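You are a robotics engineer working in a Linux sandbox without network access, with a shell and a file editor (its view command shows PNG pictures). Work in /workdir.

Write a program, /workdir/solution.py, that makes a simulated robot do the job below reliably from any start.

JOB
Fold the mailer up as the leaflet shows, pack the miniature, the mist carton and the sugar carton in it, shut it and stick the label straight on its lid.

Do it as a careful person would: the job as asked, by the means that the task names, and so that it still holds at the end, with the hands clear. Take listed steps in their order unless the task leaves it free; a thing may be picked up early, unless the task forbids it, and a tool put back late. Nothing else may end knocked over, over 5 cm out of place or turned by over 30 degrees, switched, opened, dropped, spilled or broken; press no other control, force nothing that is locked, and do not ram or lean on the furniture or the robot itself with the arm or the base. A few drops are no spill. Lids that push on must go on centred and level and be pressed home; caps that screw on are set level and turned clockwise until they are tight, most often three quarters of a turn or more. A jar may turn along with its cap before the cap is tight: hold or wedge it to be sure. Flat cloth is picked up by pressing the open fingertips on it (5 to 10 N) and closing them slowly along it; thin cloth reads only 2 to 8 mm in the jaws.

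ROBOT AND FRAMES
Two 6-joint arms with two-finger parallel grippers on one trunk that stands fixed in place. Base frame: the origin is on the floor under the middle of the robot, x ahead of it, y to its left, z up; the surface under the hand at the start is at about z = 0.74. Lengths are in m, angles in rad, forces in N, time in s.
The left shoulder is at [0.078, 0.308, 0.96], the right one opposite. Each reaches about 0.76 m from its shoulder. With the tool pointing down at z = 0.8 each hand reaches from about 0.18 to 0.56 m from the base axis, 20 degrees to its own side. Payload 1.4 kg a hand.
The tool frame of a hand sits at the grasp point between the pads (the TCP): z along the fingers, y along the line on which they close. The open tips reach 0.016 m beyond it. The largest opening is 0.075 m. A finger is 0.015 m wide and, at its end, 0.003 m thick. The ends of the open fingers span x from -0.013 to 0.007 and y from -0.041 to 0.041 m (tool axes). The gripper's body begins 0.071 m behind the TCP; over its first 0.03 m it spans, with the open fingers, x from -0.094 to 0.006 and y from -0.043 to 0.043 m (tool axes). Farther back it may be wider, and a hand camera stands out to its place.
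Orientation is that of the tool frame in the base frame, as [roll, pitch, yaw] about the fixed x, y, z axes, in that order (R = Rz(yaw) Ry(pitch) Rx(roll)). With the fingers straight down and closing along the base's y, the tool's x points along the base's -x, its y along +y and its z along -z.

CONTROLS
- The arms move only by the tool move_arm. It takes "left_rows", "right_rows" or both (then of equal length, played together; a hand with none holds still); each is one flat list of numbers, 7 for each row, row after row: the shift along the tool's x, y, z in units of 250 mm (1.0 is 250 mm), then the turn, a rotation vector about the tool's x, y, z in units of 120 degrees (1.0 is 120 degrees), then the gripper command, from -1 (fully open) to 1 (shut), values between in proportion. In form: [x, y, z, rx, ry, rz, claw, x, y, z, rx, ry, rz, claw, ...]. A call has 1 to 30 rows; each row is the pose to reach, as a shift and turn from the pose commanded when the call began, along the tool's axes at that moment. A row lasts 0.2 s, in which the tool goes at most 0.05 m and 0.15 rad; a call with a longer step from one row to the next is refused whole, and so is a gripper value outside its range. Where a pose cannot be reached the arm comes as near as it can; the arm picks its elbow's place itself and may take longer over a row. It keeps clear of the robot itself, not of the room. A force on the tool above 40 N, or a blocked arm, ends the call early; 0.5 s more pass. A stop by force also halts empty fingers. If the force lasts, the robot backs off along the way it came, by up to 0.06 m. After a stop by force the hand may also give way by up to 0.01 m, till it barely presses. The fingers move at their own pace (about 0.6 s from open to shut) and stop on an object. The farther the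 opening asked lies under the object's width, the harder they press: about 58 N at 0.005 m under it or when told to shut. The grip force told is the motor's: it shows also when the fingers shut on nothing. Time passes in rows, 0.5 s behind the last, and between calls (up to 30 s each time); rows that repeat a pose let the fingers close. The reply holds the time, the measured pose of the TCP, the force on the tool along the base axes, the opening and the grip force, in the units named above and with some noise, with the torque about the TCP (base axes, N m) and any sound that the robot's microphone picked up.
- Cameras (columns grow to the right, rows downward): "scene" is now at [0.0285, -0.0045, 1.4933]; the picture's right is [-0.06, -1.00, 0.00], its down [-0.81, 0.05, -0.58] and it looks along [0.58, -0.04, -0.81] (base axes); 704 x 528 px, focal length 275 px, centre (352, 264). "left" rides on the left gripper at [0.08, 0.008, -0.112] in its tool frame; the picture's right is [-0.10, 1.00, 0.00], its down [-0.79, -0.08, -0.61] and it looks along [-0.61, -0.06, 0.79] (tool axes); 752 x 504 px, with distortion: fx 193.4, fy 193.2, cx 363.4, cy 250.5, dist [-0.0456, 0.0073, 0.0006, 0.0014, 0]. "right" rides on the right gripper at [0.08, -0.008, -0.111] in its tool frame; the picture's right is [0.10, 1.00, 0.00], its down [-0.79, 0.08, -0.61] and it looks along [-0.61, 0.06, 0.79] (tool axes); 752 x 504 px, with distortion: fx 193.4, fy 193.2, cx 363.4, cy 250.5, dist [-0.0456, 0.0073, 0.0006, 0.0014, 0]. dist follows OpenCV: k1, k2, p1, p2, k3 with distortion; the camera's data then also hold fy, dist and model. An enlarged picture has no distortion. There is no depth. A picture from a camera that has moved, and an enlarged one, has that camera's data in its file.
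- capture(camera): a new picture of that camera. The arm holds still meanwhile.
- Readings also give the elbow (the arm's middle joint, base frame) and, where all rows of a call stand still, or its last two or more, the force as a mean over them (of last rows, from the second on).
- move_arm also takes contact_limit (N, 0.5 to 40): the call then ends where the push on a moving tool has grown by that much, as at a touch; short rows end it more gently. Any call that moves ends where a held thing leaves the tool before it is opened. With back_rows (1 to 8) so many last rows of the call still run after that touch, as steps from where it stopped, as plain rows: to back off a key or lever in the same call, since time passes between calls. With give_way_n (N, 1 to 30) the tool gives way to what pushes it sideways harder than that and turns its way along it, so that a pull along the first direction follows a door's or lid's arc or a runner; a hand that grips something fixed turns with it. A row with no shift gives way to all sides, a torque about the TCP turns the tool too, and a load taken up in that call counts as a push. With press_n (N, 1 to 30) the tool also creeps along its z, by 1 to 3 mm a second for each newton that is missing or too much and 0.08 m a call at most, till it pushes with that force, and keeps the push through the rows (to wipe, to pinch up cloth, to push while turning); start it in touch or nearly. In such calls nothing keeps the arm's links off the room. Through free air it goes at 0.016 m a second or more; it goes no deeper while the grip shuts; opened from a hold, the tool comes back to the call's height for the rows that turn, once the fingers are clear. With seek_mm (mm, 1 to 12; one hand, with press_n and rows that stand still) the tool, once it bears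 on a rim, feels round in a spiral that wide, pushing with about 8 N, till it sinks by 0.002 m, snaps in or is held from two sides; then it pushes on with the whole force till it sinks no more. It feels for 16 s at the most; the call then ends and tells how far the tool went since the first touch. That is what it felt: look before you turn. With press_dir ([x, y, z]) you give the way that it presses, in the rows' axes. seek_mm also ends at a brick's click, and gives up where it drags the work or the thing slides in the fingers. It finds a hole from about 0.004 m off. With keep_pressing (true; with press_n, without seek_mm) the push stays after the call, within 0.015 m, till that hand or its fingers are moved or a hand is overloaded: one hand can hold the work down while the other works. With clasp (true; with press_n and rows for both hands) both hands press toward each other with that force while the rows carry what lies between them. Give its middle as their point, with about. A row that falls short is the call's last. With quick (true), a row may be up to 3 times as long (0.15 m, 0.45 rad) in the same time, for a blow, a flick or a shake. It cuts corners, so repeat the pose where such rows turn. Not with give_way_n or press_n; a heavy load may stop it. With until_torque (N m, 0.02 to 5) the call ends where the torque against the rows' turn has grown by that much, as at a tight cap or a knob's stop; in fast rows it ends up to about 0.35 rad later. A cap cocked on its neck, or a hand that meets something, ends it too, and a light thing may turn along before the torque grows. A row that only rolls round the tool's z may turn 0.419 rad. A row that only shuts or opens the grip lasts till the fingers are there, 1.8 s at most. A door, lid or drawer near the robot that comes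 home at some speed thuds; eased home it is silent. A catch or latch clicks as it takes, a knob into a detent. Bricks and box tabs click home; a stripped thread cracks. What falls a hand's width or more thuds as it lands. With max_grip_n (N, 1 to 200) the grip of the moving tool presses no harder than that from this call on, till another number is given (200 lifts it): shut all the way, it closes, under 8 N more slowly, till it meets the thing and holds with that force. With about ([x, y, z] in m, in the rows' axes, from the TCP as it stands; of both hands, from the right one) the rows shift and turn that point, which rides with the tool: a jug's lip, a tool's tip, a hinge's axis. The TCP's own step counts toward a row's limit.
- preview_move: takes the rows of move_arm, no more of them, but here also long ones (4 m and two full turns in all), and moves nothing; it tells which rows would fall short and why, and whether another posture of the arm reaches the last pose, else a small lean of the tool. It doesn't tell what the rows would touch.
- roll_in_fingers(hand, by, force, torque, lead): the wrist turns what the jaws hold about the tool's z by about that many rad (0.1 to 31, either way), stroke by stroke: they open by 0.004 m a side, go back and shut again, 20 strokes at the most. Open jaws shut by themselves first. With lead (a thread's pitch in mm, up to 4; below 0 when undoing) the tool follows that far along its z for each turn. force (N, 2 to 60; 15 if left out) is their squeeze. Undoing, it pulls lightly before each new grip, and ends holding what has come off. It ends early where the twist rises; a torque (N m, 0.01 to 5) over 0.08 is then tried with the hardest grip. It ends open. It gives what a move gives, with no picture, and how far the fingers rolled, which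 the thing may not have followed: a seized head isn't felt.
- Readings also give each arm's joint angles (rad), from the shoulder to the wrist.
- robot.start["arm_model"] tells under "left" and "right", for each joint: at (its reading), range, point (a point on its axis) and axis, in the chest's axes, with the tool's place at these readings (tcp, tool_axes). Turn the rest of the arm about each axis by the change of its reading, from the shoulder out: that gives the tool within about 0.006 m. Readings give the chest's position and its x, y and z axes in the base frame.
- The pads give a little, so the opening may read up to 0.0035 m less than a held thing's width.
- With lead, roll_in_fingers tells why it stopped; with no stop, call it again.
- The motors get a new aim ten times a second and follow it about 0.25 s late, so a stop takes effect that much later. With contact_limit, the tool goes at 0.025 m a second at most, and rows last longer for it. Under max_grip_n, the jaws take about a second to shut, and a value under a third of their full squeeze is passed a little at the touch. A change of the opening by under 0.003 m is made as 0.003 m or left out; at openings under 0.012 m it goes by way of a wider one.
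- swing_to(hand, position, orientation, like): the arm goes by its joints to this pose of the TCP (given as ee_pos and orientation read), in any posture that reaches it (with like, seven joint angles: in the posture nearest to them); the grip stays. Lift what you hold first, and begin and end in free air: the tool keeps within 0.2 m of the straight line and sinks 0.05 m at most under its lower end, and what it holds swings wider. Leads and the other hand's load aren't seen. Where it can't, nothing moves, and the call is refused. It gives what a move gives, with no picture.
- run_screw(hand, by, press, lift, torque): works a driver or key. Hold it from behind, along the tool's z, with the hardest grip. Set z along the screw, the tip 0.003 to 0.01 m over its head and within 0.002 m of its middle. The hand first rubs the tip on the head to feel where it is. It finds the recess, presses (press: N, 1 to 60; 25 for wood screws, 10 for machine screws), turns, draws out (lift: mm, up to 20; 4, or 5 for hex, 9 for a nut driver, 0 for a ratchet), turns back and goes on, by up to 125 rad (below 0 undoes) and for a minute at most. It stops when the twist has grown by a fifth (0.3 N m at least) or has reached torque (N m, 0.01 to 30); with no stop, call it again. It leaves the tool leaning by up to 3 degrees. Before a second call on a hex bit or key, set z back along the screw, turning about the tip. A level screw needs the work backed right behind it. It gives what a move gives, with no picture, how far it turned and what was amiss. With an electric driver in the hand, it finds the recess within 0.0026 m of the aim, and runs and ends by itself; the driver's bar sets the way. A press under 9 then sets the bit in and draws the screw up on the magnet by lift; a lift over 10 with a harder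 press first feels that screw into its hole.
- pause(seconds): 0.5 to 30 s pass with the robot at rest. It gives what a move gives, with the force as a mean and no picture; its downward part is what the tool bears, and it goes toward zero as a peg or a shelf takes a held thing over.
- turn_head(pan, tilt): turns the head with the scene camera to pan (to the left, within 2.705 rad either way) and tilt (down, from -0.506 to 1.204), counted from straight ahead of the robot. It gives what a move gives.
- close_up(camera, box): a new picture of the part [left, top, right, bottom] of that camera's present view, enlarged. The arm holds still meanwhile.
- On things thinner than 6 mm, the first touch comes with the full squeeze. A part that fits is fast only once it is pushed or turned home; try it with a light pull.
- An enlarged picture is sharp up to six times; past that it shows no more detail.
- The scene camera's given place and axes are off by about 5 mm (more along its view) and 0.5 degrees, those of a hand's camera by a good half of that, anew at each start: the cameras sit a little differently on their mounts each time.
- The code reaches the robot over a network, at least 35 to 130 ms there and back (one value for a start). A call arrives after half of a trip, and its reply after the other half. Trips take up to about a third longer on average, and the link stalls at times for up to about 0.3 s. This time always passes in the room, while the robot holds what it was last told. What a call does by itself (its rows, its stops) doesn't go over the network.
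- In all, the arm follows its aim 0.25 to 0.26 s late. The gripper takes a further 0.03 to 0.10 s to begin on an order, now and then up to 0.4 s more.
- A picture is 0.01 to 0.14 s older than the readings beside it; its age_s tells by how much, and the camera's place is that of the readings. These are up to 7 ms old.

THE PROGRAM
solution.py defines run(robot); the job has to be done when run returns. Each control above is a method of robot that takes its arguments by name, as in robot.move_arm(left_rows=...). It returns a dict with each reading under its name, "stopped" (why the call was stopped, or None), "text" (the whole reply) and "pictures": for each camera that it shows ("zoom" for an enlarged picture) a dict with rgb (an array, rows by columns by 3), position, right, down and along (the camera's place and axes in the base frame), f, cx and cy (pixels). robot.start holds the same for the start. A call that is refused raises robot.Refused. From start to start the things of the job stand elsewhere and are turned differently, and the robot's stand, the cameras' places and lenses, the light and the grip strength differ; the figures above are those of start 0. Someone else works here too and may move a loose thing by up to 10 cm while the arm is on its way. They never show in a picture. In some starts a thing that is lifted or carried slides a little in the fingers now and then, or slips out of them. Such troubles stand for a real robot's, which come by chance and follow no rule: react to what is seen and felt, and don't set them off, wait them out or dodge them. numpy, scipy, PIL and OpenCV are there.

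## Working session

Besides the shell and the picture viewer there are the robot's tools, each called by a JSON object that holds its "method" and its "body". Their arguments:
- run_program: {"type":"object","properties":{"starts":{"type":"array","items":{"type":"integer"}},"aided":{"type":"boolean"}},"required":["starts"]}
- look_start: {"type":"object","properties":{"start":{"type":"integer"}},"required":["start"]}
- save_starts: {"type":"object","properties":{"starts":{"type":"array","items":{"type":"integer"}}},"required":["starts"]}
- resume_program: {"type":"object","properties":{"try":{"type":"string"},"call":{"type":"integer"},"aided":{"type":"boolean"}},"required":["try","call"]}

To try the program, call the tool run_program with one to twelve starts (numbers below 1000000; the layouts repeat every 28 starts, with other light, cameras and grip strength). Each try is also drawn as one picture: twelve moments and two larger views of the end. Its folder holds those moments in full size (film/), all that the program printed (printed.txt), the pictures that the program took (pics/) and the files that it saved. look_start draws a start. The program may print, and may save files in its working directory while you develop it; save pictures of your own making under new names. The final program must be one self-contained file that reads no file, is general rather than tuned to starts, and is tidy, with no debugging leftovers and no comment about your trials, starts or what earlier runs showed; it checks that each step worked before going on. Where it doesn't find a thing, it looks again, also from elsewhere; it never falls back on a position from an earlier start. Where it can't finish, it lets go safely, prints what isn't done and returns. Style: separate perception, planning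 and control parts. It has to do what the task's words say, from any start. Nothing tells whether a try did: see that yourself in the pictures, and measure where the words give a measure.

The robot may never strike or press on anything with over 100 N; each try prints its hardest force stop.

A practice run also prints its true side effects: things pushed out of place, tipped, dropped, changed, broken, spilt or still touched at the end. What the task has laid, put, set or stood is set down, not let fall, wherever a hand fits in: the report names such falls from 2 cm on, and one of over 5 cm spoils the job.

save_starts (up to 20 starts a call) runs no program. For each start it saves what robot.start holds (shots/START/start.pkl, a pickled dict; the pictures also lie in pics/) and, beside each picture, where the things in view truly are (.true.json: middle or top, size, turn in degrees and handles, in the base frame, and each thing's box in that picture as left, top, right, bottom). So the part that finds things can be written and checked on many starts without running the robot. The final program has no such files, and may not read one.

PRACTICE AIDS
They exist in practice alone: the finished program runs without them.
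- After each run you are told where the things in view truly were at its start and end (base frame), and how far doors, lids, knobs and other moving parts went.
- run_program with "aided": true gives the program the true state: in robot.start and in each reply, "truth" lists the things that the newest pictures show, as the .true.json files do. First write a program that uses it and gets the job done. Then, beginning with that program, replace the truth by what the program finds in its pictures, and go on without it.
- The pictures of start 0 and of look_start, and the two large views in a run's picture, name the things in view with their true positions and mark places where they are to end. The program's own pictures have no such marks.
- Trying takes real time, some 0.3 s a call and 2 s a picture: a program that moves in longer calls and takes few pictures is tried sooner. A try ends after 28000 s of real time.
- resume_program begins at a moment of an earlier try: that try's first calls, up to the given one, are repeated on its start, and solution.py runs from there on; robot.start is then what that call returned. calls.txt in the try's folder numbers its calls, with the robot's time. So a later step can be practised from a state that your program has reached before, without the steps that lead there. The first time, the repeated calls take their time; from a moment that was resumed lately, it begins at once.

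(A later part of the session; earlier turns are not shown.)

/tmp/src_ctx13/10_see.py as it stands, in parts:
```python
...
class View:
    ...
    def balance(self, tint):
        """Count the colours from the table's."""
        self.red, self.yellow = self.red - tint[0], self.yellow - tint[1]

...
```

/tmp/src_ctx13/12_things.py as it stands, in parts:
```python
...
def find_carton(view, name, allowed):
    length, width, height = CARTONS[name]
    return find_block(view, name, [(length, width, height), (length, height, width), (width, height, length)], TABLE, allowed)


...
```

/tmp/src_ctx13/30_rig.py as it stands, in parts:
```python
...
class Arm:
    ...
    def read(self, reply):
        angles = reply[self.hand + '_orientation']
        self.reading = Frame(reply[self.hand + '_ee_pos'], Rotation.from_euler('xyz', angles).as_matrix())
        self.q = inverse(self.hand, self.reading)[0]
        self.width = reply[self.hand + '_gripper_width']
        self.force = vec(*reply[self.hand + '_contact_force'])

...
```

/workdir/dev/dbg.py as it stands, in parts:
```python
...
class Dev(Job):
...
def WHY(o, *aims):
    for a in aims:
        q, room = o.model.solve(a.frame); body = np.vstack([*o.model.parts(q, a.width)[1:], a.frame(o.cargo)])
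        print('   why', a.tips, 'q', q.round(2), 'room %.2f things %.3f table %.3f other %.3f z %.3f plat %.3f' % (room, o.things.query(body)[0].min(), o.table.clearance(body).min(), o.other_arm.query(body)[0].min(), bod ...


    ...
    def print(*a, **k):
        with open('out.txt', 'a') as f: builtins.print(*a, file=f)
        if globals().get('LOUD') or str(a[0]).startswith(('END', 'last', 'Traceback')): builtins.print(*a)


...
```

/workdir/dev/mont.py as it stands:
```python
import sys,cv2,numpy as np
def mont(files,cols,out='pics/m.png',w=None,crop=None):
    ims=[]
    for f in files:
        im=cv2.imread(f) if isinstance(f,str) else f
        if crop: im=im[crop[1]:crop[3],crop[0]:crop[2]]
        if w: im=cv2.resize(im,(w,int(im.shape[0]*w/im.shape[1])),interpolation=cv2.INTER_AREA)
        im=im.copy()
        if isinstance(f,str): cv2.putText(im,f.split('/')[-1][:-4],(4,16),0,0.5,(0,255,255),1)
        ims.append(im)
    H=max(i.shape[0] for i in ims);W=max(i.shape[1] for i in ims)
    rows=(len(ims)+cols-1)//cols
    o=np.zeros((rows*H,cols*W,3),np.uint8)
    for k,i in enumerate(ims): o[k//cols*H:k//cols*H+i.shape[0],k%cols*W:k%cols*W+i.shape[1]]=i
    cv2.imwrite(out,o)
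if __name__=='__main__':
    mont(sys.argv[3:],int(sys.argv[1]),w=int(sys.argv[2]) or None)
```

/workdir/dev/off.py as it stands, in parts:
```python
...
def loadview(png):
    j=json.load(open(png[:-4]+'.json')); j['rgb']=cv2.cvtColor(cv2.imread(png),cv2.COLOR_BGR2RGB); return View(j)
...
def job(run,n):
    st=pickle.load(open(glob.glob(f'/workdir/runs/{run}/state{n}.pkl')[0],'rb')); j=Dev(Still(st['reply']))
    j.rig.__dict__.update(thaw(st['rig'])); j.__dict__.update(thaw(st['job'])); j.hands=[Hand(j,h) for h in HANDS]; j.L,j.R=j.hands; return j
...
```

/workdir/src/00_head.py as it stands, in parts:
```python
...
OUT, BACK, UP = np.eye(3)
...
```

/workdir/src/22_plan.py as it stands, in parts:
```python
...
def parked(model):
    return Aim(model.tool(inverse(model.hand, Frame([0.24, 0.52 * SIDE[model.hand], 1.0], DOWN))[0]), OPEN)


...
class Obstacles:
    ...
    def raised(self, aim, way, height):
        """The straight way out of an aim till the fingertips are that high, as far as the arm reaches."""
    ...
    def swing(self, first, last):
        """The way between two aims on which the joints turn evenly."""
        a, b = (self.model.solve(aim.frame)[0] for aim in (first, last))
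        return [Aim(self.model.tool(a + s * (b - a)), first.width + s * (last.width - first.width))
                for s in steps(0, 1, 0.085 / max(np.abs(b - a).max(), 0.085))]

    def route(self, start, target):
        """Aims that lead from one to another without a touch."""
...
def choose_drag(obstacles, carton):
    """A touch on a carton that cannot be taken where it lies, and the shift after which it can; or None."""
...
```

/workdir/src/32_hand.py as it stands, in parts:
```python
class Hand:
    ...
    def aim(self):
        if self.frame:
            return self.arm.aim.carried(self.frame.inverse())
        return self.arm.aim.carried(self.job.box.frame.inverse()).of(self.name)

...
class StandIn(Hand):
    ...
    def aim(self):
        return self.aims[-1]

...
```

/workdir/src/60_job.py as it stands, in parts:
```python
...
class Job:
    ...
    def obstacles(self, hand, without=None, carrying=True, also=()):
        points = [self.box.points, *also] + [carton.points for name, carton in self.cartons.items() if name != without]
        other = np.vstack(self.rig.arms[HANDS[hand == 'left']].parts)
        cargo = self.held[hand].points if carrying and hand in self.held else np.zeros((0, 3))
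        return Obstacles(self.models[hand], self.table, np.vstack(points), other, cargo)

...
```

```bash
cd /workdir && sed -n 60,82p runs/096_start288/calls.txt | tr '\n' ';'; echo; sed -n 60,86p runs/097_start288/calls.txt | tr '\n' ';'; echo; ls runs/097_start288/pics | grep png | tail -n +26 | head -14 | tr '\n' ' '; cat > /tmp/a.py <<'E'
exec(open('/workdir/dev/off.py').read())
j=job('097_start288',66); c=j.cartons['mist carton']; print(c.frame.p,c.frame.yaw)
t,s=choose_drag(j.obstacles('left',without='mist carton'),c); print(t.frame.R[:,2],s)
import re
ims=[]
for r in ('096','097'):
    fs=[f for f in sorted(glob.glob(f'/workdir/runs/{r}_start288/pics/*.png')) if int(os.path.basename(f)[:3])>=76][:4]
    for f in fs:
        v=loadview(f); v.frame=j.rig.eye_error@v.frame; v.balance(j.tint); k=find_carton(v,'mist carton',lambda p:True); print(f[-14:],k and (k.frame.p,k.frame.yaw)); ims.append(cv2.resize(cv2.imread(f),(400,300)))
cv2.imwrite('/workdir/pics/m.png',np.vstack([np.hstack(ims[:4]),np.hstack(ims[4:])]))
E
python3 /tmp/a.py
```

```text
60 77.4 s move_arm;61 77.5 s capture;62 77.8 s preview_move;63 84.2 s move_arm;64 84.3 s close_up;65 84.5 s close_up;66 84.7 s close_up;67 87.3 s close_up;68 88.0 s preview_move;69 93.6 s move_arm;70 93.8 s preview_move;71 95.5 s move_arm;72 95.7 s preview_move;73 99.7 s move_arm;74 99.8 s preview_move;75 101.2 s move_arm;76 101.4 s preview_move;77 106.6 s move_arm;78 106.7 s close_up;79 107.5 s preview_move;80 108.3 s move_arm;81 108.4 s close_up;82 108.7 s close_up;
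60 77.5 s move_arm;61 77.6 s capture;62 77.9 s preview_move;63 84.3 s move_arm;64 84.4 s close_up;65 84.6 s close_up;66 84.8 s close_up;67 87.4 s close_up;68 88.1 s preview_move;69 93.7 s move_arm;70 93.8 s preview_move;71 95.7 s move_arm;72 95.8 s preview_move;73 99.8 s move_arm;74 99.9 s preview_move;75 101.3 s move_arm;76 101.4 s close_up;77 101.6 s preview_move;78 106.8 s move_arm;79 106.9 s close_up;80 107.1 s preview_move;81 113.8 s move_arm;82 113.9 s preview_move;83 115.0 s move_arm;84 115.1 s capture;85 115.3 s preview_move;86 116.3 s move_arm;
075_zoom.png 076_zoom.png 077_zoom.png 078_zoom.png 089_zoom.png 093_zoom.png 099_left.png 133_zoom.png 137_zoom.png 151_zoom.png 155_zoom.png 158_zoom.png 162_zoom.png 165_zoom.png [ 0.5324 -0.0198  0.74  ] 42.1779670870702
[ 0.5736  0.     -0.8192] [-0.0174  0.0985  0.    ]
s/076_zoom.png (array([ 0.5323, -0.0198,  0.74  ]), np.float64(42.284619905277694))
s/077_zoom.png (array([ 0.5323, -0.0199,  0.74  ]), np.float64(42.217247315541414))
s/078_zoom.png (array([ 0.5313, -0.0203,  0.74  ]), np.float64(42.55209650239787))
s/092_zoom.png (array([ 0.6232, -0.0428,  0.74  ]), np.float64(39.549464927118265))
s/076_zoom.png (array([ 0.5324, -0.0198,  0.74  ]), np.float64(42.1779670870702))
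s/077_zoom.png (array([ 0.5321, -0.0199,  0.74  ]), np.float64(42.34354603895139))
s/078_zoom.png (array([ 0.5313, -0.0203,  0.74  ]), np.float64(42.54756585732477))
s/089_zoom.png None
```

View /workdir/pics/m.png

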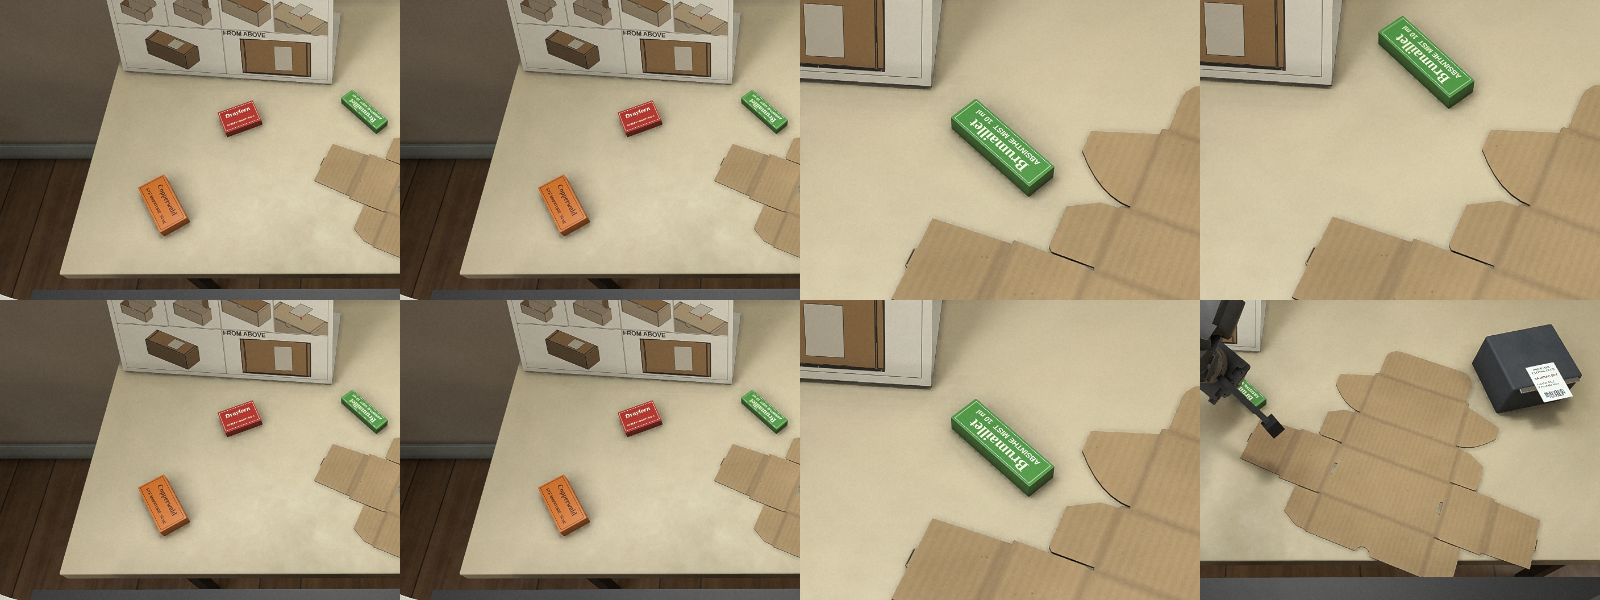

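```bash
cd /workdir && grep -h "take " runs/0[78]*/out.txt | python3 -c "
import sys,re
n=b=0
for l in sys.stdin:
    n+=1
    v=[abs(float(x)) for x in re.findall(r'-?\d+\.',l.split('lean')[1][3:])]
    if 'unseen' in l or (v and max(v)>20): b+=1; print(l.strip())
print(n,b)"; cat > /tmp/a.py <<'E'
exec(open('/workdir/dev/off.py').read())
j=job('097_start291',125); o=j.obstacles('left'); a=j.L.arm.aim.eased; print(o.model.shyness, a.frame.R[:,2], a.frame.R[:,0]); t=parked(o.model)
for h in (0,0.13):
    out=o.raised(a,UP,h); path=out[1:]+o.swing(out[-1],t); print(h,len(out)); WHY(o,*path[:16:2])
try: print(len(j.obstacles('right').route(j.R.arm.aim.eased,parked(j.R.arm.model))))
except Trouble as e: print(e)
E
python3 /tmp/a.py; sed -n '/^Q_LO/,/^class ArmModel/p' src/00_head.py; sed -n '/^def move_by_wall/,/^def slide/p' src/40_fold.py; sed -n '/^def touches/,$p' src/20_poses.py
```

```text
#69 take mist carton lean 0 [78.  2.  0.]
#796 take mist carton lean 10 [-27.  77.   0.]
#92 take sugar carton lean 30 [ 55. -54.   0.]
#800 take mist carton lean 30 [ 13. -52.   0.]
#755 take sugar carton lean 0 [-19.  64.   0.]
#75 take mist carton lean 0 [ 64. -22.   0.]
#769 take mist carton lean 0 [ -9. -61.   0.]
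#770 take mist carton lean 0 [ 50. -49.   0.]
#691 take mist carton lean 0 [ -6. -60.   0.]
#709 take mist carton lean 38 [-31.  10.   0.]
#716 take mist carton lean 38 [-29.   9.   0.]
#723 take mist carton lean 38 [-24.   9.   0.]
#729 take mist carton lean 38 [-31.   9.   0.]
#740 take mist carton lean 38 [-33.  11.   0.]
#747 take mist carton lean 38 [-30.   9.   0.]
#754 take mist carton lean 38 [-34.  10.   0.]
#761 take mist carton lean 38 [-32.   8.   0.]
#768 take mist carton lean 38 [-34.  10.   0.]
#775 take mist carton lean 38 [-30.   9.   0.]
#786 take mist carton lean 38 [-30.   9.   0.]
#793 take mist carton lean 38 [-31.   8.   0.]
#800 take mist carton lean 38 [-32.   8.   0.]
#807 take mist carton lean 38 [-33.   9.   0.]
#813 take mist carton lean 38 [-31.   8.   0.]
#820 take mist carton lean 38 [-32.   9.   0.]
#831 take mist carton lean 38 [-29.  11.   0.]
#838 take mist carton lean 38 [-31.   9.   0.]
#845 take mist carton lean 38 [-33.  10.   0.]
#852 take mist carton lean 38 [-28.  10.   0.]
#859 take mist carton lean 38 [-21.   9.   0.]
#866 take mist carton lean 38 [-30.   9.   0.]
348 31
0.006 [ 0.2265  0.3551 -0.907 ] [-0.4965 -0.759  -0.4212]
0 1
   why [0.2782 0.1184 0.799 ] q [0.82 0.29 2.18 0.77 1.95 1.79] room 0.24 things 0.056 table 0.245 other 0.040 z 0.057 plat 0.029
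   why [0.291  0.1365 0.8091] q [0.72 0.28 2.14 0.81 1.93 1.63] room 0.41 things 0.065 table 0.225 other 0.025 z 0.066 plat 0.049
   why [0.3024 0.1566 0.82  ] q [0.62 0.27 2.1  0.85 1.9  1.46] room 0.58 things 0.070 table 0.203 other 0.005 z 0.076 plat 0.069
   why [0.3124 0.1785 0.8316] q [0.51 0.26 2.06 0.89 1.88 1.3 ] room 0.61 things 0.075 table 0.170 other 0.006 z 0.087 plat 0.089
   why [0.3206 0.2021 0.8437] q [0.41 0.26 2.02 0.93 1.85 1.13] room 0.57 things 0.089 table 0.150 other 0.015 z 0.099 plat 0.107
   why [0.3268 0.2273 0.8562] q [0.31 0.25 1.98 0.97 1.83 0.97] room 0.53 things 0.101 table 0.134 other 0.029 z 0.111 plat 0.125
   why [0.3308 0.2537 0.869 ] q [0.2  0.24 1.94 1.02 1.8  0.8 ] room 0.49 things 0.109 table 0.123 other 0.052 z 0.123 plat 0.142
   why [0.3324 0.2812 0.8819] q [0.1  0.23 1.9  1.06 1.78 0.63] room 0.44 things 0.120 table 0.116 other 0.090 z 0.136 plat 0.124
0.13 5
   why [0.2714 0.1102 0.8132] q [0.87 0.24 2.16 0.82 1.96 1.88] room 0.16 things 0.070 table 0.259 other 0.035 z 0.071 plat 0.033
   why [0.2714 0.1102 0.8511] q [0.87 0.17 2.09 0.98 1.96 1.88] room 0.16 things 0.108 table 0.265 other 0.008 z 0.109 plat 0.067
   why [0.2774 0.1194 0.873 ] q [0.82 0.14 2.02 1.07 1.95 1.79] room 0.25 things 0.129 table 0.257 other 0.007 z 0.131 plat 0.089
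   why [0.2883 0.1389 0.8795] q [0.72 0.14 2.   1.09 1.93 1.63] room 0.41 things 0.128 table 0.238 other 0.009 z 0.137 plat 0.101
   why [0.2979 0.1599 0.8866] q [0.61 0.14 1.97 1.11 1.9  1.46] room 0.39 things 0.131 table 0.217 other 0.009 z 0.143 plat 0.113
   why [0.306  0.1822 0.8941] q [0.51 0.14 1.94 1.13 1.88 1.29] room 0.37 things 0.136 table 0.185 other 0.015 z 0.150 plat 0.123
   why [0.3126 0.2058 0.9019] q [0.41 0.14 1.91 1.15 1.85 1.13] room 0.35 things 0.141 table 0.167 other 0.047 z 0.157 plat 0.133
   why [0.3174 0.2305 0.9099] q [0.3  0.15 1.88 1.18 1.83 0.96] room 0.33 things 0.150 table 0.152 other 0.051 z 0.165 plat 0.141
19
Q_LO = vec(-2.583, -1.536, 0.035, -1.536, 0.035, -2.059)
Q_HI = vec(3.019, 2.059, 3.054, 1.536, 3.107, 2.059)
UPPER_ARM, FOREARM, FOREARM_BEND, WRIST = 0.264, 0.2522, 0.2402, 0.0738
WRIST_TO_TCP = vec(0.044, 0., 0.1667)
TIP = 0.016
OPEN = 0.075
DOWN = np.diag([-1., 1., -1.])
STIFFNESS = vec(80., 80., 80., 10., 10., 10.)   # N m / rad
BALL = np.r_[np.eye(3), -np.eye(3), list(product((-0.577, 0.577), repeat=3))]


def shoulder(hand):
    return vec(0.06, 0.3 * SIDE[hand], 0.96)


def chain(hand, q):
    """The tool's frame, and a point on and the direction of each joint's axis."""
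    s = SIDE[hand]
    A = rotv([0, 0, -s * q[0]])

    def link(length, angle):
        return length * (A[:, 0] * np.sin(angle) + A[:, 2] * np.cos(angle))

    pitch = q[1] + q[2] + q[3]
    p1 = shoulder(hand) + 0.02 * A[:, 0]
    p2 = p1 + link(UPPER_ARM, q[1])
    p3 = p2 + link(FOREARM, q[1] + q[2] - FOREARM_BEND)
    p4 = p3 + link(WRIST, pitch)
    B = A @ rotv([0, pitch, 0])
    R = B @ rotv([-s * (q[4] - np.pi / 2), 0, 0]) @ rotv([0, 0, -s * q[5]])
    points = np.array([shoulder(hand), p1, p2, p3, p4, p4])
    axes = np.array([-s * A[:, 2], A[:, 1], A[:, 1], A[:, 1], -s * B[:, 0], -s * R[:, 2]])
    return Frame(p4 + R @ WRIST_TO_TCP, R), points, axes


def forward(hand, q):
    return chain(hand, q)[0]


def joint_room(q):
    return np.minimum(q - Q_LO, Q_HI - q).min(-1)


def inverse(hand, tool):
    """Joint angles for a tool frame and the least room to a joint's end (negative: out of reach)."""
    s = SIDE[hand]
    x, y, z = (tool.p - tool.R @ WRIST_TO_TCP - shoulder(hand)).T
    yaw = np.arctan2(y, x)
    rows = tool.R.T.swapaxes(0, 1)
    ahead, aside = np.cos(yaw) * rows[0] + np.sin(yaw) * rows[1], np.cos(yaw) * rows[1] - np.sin(yaw) * rows[0]
    pitch = np.arctan2(ahead[2], rows[2][2]) % (2 * np.pi)
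    r, z = np.hypot(x, y) - 0.02 - WRIST * np.sin(pitch), z - WRIST * np.cos(pitch)
    c = (r * r + z * z - UPPER_ARM ** 2 - FOREARM ** 2) / (2 * UPPER_ARM * FOREARM)
    bend = np.arccos(np.clip(c, -1, 1))
    lift = np.arctan2(r, z) - np.arctan2(FOREARM * np.sin(bend), UPPER_ARM + FOREARM * np.cos(bend))
    elbow = bend + FOREARM_BEND
    q = vec(-s * yaw, lift, elbow, pitch - lift - elbow, np.pi / 2 + s * np.arcsin(np.clip(aside[2], -1, 1)),
            -s * np.arctan2(aside[0], aside[1])).T
    return q, np.minimum(joint_room(q), (UPPER_ARM + FOREARM - np.hypot(r, z)) / 0.15)


def levers(hand, q):
    """How the fingertips move with each joint."""
    tool, points, axes = chain(hand, q)
    return np.cross(axes, tool(vec(0, 0, TIP)) - points)


class ArmModel:
def move_by_wall(job, target):
    """Take the open box by its front wall and draw it toward another place."""
    def reaches():
        path = slide_path(job.box, target, job.table)
        return path, [stroke_length(hand.arm.model, on_box_front().of(hand.name), path, job.table) for hand in job.hands]

    index = int(np.argmax(reaches()[1]))
    hand = job.hands[index]
    grip_box(hand)
    path, lengths = reaches()
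    count = max(int(lengths[index]), 1)
    hand.within(Frame()).go(*(on_box_front(down=1).of(hand.name).carried(path[k]) for k in range(count)), speed=0.06)
    job.box = Mailer(path[count - 1], job.box.angles)
    job.note(f'drawn {count}/{len(path.p)} to {job.box.frame.p[:2].round(3)} {job.box.frame.yaw:.0f}')
    release_box(hand)


def slide(job, target):
def touches(box):
    """Ways in which a hand can press on the mailer to drag it: on flat card or on the shut lid."""
    if box.shut:
        spots, cameras, leans = [(72, 0, 70)], (-40, 0, 40), (25, 40)
    else:
        spots = [(x, y, 3) for x, y in ((-200, 0), (-130, 0), (0, 0), (130, 0), (200, 0), (0, 170), (0, 235), (-110, 165), (110, 165))]
        cameras, leans = range(0, 360, 45), (0, 25)
    return [pose(spot, (lean * cos(camera), lean * sin(camera)), camera) for spot, camera, lean in product(spots, cameras, leans)]
```

```bash
cd /workdir && mkdir -p dev/src_096 && cp src/* dev/src_096/ && cat dev/ed.py && sed -n 1,100p src/00_head.py | grep -n "def flat" -A6; sed -n '/^class Frame/,/^def flat/p' src/00_head.py; sed -n '110,$p' src/42_cartons.py; sed -n '/^def grip_box/,/^def fold_wing/p' src/40_fold.py
```

```text
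def sub(f, a, b):
    f = '/workdir/src/' + f + '.py' if '/' not in f else f
    s = open(f).read(); assert s.count(a) == 1, (f, a, s.count(a)); open(f, 'w').write(s.replace(a, b))
def between(f, a, b, new):
    f = '/workdir/src/' + f + '.py' if '/' not in f else f
    s = open(f).read(); i = s.index(a); k = s.index(b, i) if b else len(s); open(f, 'w').write(s[:i] + new + s[k:])
99:def flat(x, y, yaw, z=TABLE):
100-    """A level frame, or a row of them."""
class Frame:
    """A rigid placement, or a row of them; calling it carries points from its own axes into its parent's."""

    def __init__(self, p=(0, 0, 0), R=None):
        self.p = np.array(p, float)
        self.R = np.eye(3) if R is None else np.array(R, float)

    def __call__(self, points):
        return np.asarray(points, float) @ np.swapaxes(self.R, -1, -2) + (self.p if self.p.ndim == 1 else self.p[:, None])

    def __matmul__(self, other):
        return Frame(self.p + (self.R @ other.p[..., None])[..., 0], self.R @ other.R)

    def __getitem__(self, index):
        return Frame(self.p[index], self.R[index])

    def inverse(self):
        return Frame(-self.R.T @ self.p, self.R.T)

    def nudged(self, x):
        """Shifted by x[:3] and turned about its own origin by x[3:6], in the parent's axes."""
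        return Frame(self.p + x[:3], rotv(x[3:6]) @ self.R)

    @property
    def yaw(self):
        return np.degrees(np.arctan2(self.R[..., 1, 0], self.R[..., 0, 0]))


def flat(x, y, yaw, z=TABLE):
    out = round_carton(size, lean, width + 6, 85)
    hand.go(out, speed=0.08)
    hand.go(out.shifted(mm(60, -10, 0)), out.shifted(mm(150, -30, 20)), speed=0.15)


LABEL_FLAT = 0.00055  # the most that the jaws read when the label lies flat between them, m
LABEL_OUT = 54.5      # how far the held label stands out from the fingertips, mm
LABEL_TWIST = 1.8     # how far it looks turned in the jaws when it will lie straight, degrees


def label_stroke(tilt, skew):
    """In the label's frame: down before its free end, under it, up, shut, and away along the line on which it peels."""
    return [at_label(y, z, tilt, width, skew) for y, z, width in (
        (-40, 20, 30), (-37, -8.4, 30), (-26, -8.4, 30), (-24.5, 0, 20), (-20.3, 7, 10), (-18.5, 9, 4), (-18, 9.5, 0),
        (-5, 43, 0), (-20, 70, 0))]


def take_label(job):
    job.locate_label()
    job.table.feeder = feeder_under(job.label)
    hand, stroke = job.hands[1].within(job.label), label_stroke(job.tilt, job.skew)
    hand.reach(stroke[0].shifted(0.025 * UP))
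    hand.go(*stroke[:2], speed=0.1)
    hand.settle()
    hand.go(*stroke[2:4], speed=0.03)
    for _ in range(3):
        hand.go(*stroke[4:6], speed=0.03, max_grip_n=200)
        hand.go(*[stroke[6]] * 3, max_grip_n=7)
        if hand.arm.width < LABEL_FLAT:
            break
    hand.go(*stroke[7:], speed=0.03)


def lay_label(hand, helper):
    """Touch the lid with the label's far end, lay it down from there, hold it with the other hand and press it all over."""
    def laying(angle, width=0., back=0.):
        return at_label(36 - LABEL_OUT * cos(angle) - back, 69.5 + LABEL_OUT * sin(angle), 62, width, hand.job.skew).carried(straighten)

    straighten = Frame()
    hand.hover(laying(28).shifted(0.03 * UP))
    offset = hand.job.label_offset(Frame(mm(0, 36, 99.5), rx(-28)) @ Frame(mm(0, -33, 0)))
    if offset and (abs(offset.yaw - LABEL_TWIST) > 2 or abs(offset.p[0]) > 0.008):
        straighten = Frame(offset.p * (1, 0, 0), rz(offset.yaw - LABEL_TWIST)).inverse()
    hand.go(laying(28).shifted(0.012 * UP), speed=0.05)
    hand.settle()
    hand.go(*map(laying, (28, 20, 12, 7)), speed=0.03)
    hand.job.held.clear()
    helper.reach(on_shut_lid(60, 22, 40))
    helper.go(on_shut_lid(0, 14, 15))
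    helper.go(on_shut_lid(0, 13), on_shut_lid(0, 13, 0, 5), speed=0.04)
    hand.go(laying(7, 10), laying(6, 10, 25), speed=0.03)
    hand.go(laying(6, 10, 25).shifted(mm(60, 0, 50)))
    hand.park()
    dab = (14, 0), (5, 0), (0, 0), (0, 4), (0, 4), (4, 0), (14, 0)
    helper.go(*(on_shut_lid(x, y, *touch) for y, x in product((20, -2, -24), (0, 15, -15)) for touch in dab), speed=0.06)
    helper.lift_off()
def grip_box(hand):
    hand.hover(on_box_front(30, 45))
    hand.go(on_box_front(30))
    hand.go(on_box_front(10), on_box_front(), on_box_front(), on_box_front(down=10), speed=0.06, max_grip_n=200)
    hand.job.observe()


def release_box(hand):
    hand.go(on_box_front(), on_box_front(24), speed=0.06)
    hand.go(on_box_front(24, 45))


def fold_wing(hand, holder):
```

```bash
cd /workdir && grep -B1 -E "moved (-?[3-9][0-9]|-?[0-9]+,-?[3-9][0-9]|-?1[0-9][0-9])" runs/076*/out.txt runs/08[037]*/out.txt | cut -c1-130 | head -40; grep -c SEARCH runs/076*/out.txt runs/08[037]*/out.txt | grep -v ":0"
```

```text
runs/080_start39/out.txt- 154 park |43,11,26
runs/080_start39/out.txt: 158 obs moved 42,10,25
--
runs/080_start59/out.txt- 617 park feL=74 |-40,8,-12 t23
runs/080_start59/out.txt: 621 obs |-1,-5,-1 t23 Lid~-56 oL~-4 moved -38,12,-11 MIS 0.10
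--
runs/080_start59/out.txt- 785 SEARCH
runs/080_start59/out.txt: 787 obs F=81 feL=86 oL=74 tL=38 iL=78 |26,-20,24 feL~74 oL~15 tL~0 iL~0 beR~72 moved -23,37,-29 MIS 0.33
--
runs/083_start154/out.txt- 697 SEARCH
runs/083_start154/out.txt: 699 obs |-46,55,-96 t26 B~78 tL~90 iL~90 beR~96 moved 20,49,95 MIS 0.30
runs/080_start59/out.txt:8
runs/080_start74/out.txt:2
runs/083_start154/out.txt:6
runs/087_start174/out.txt:4
```

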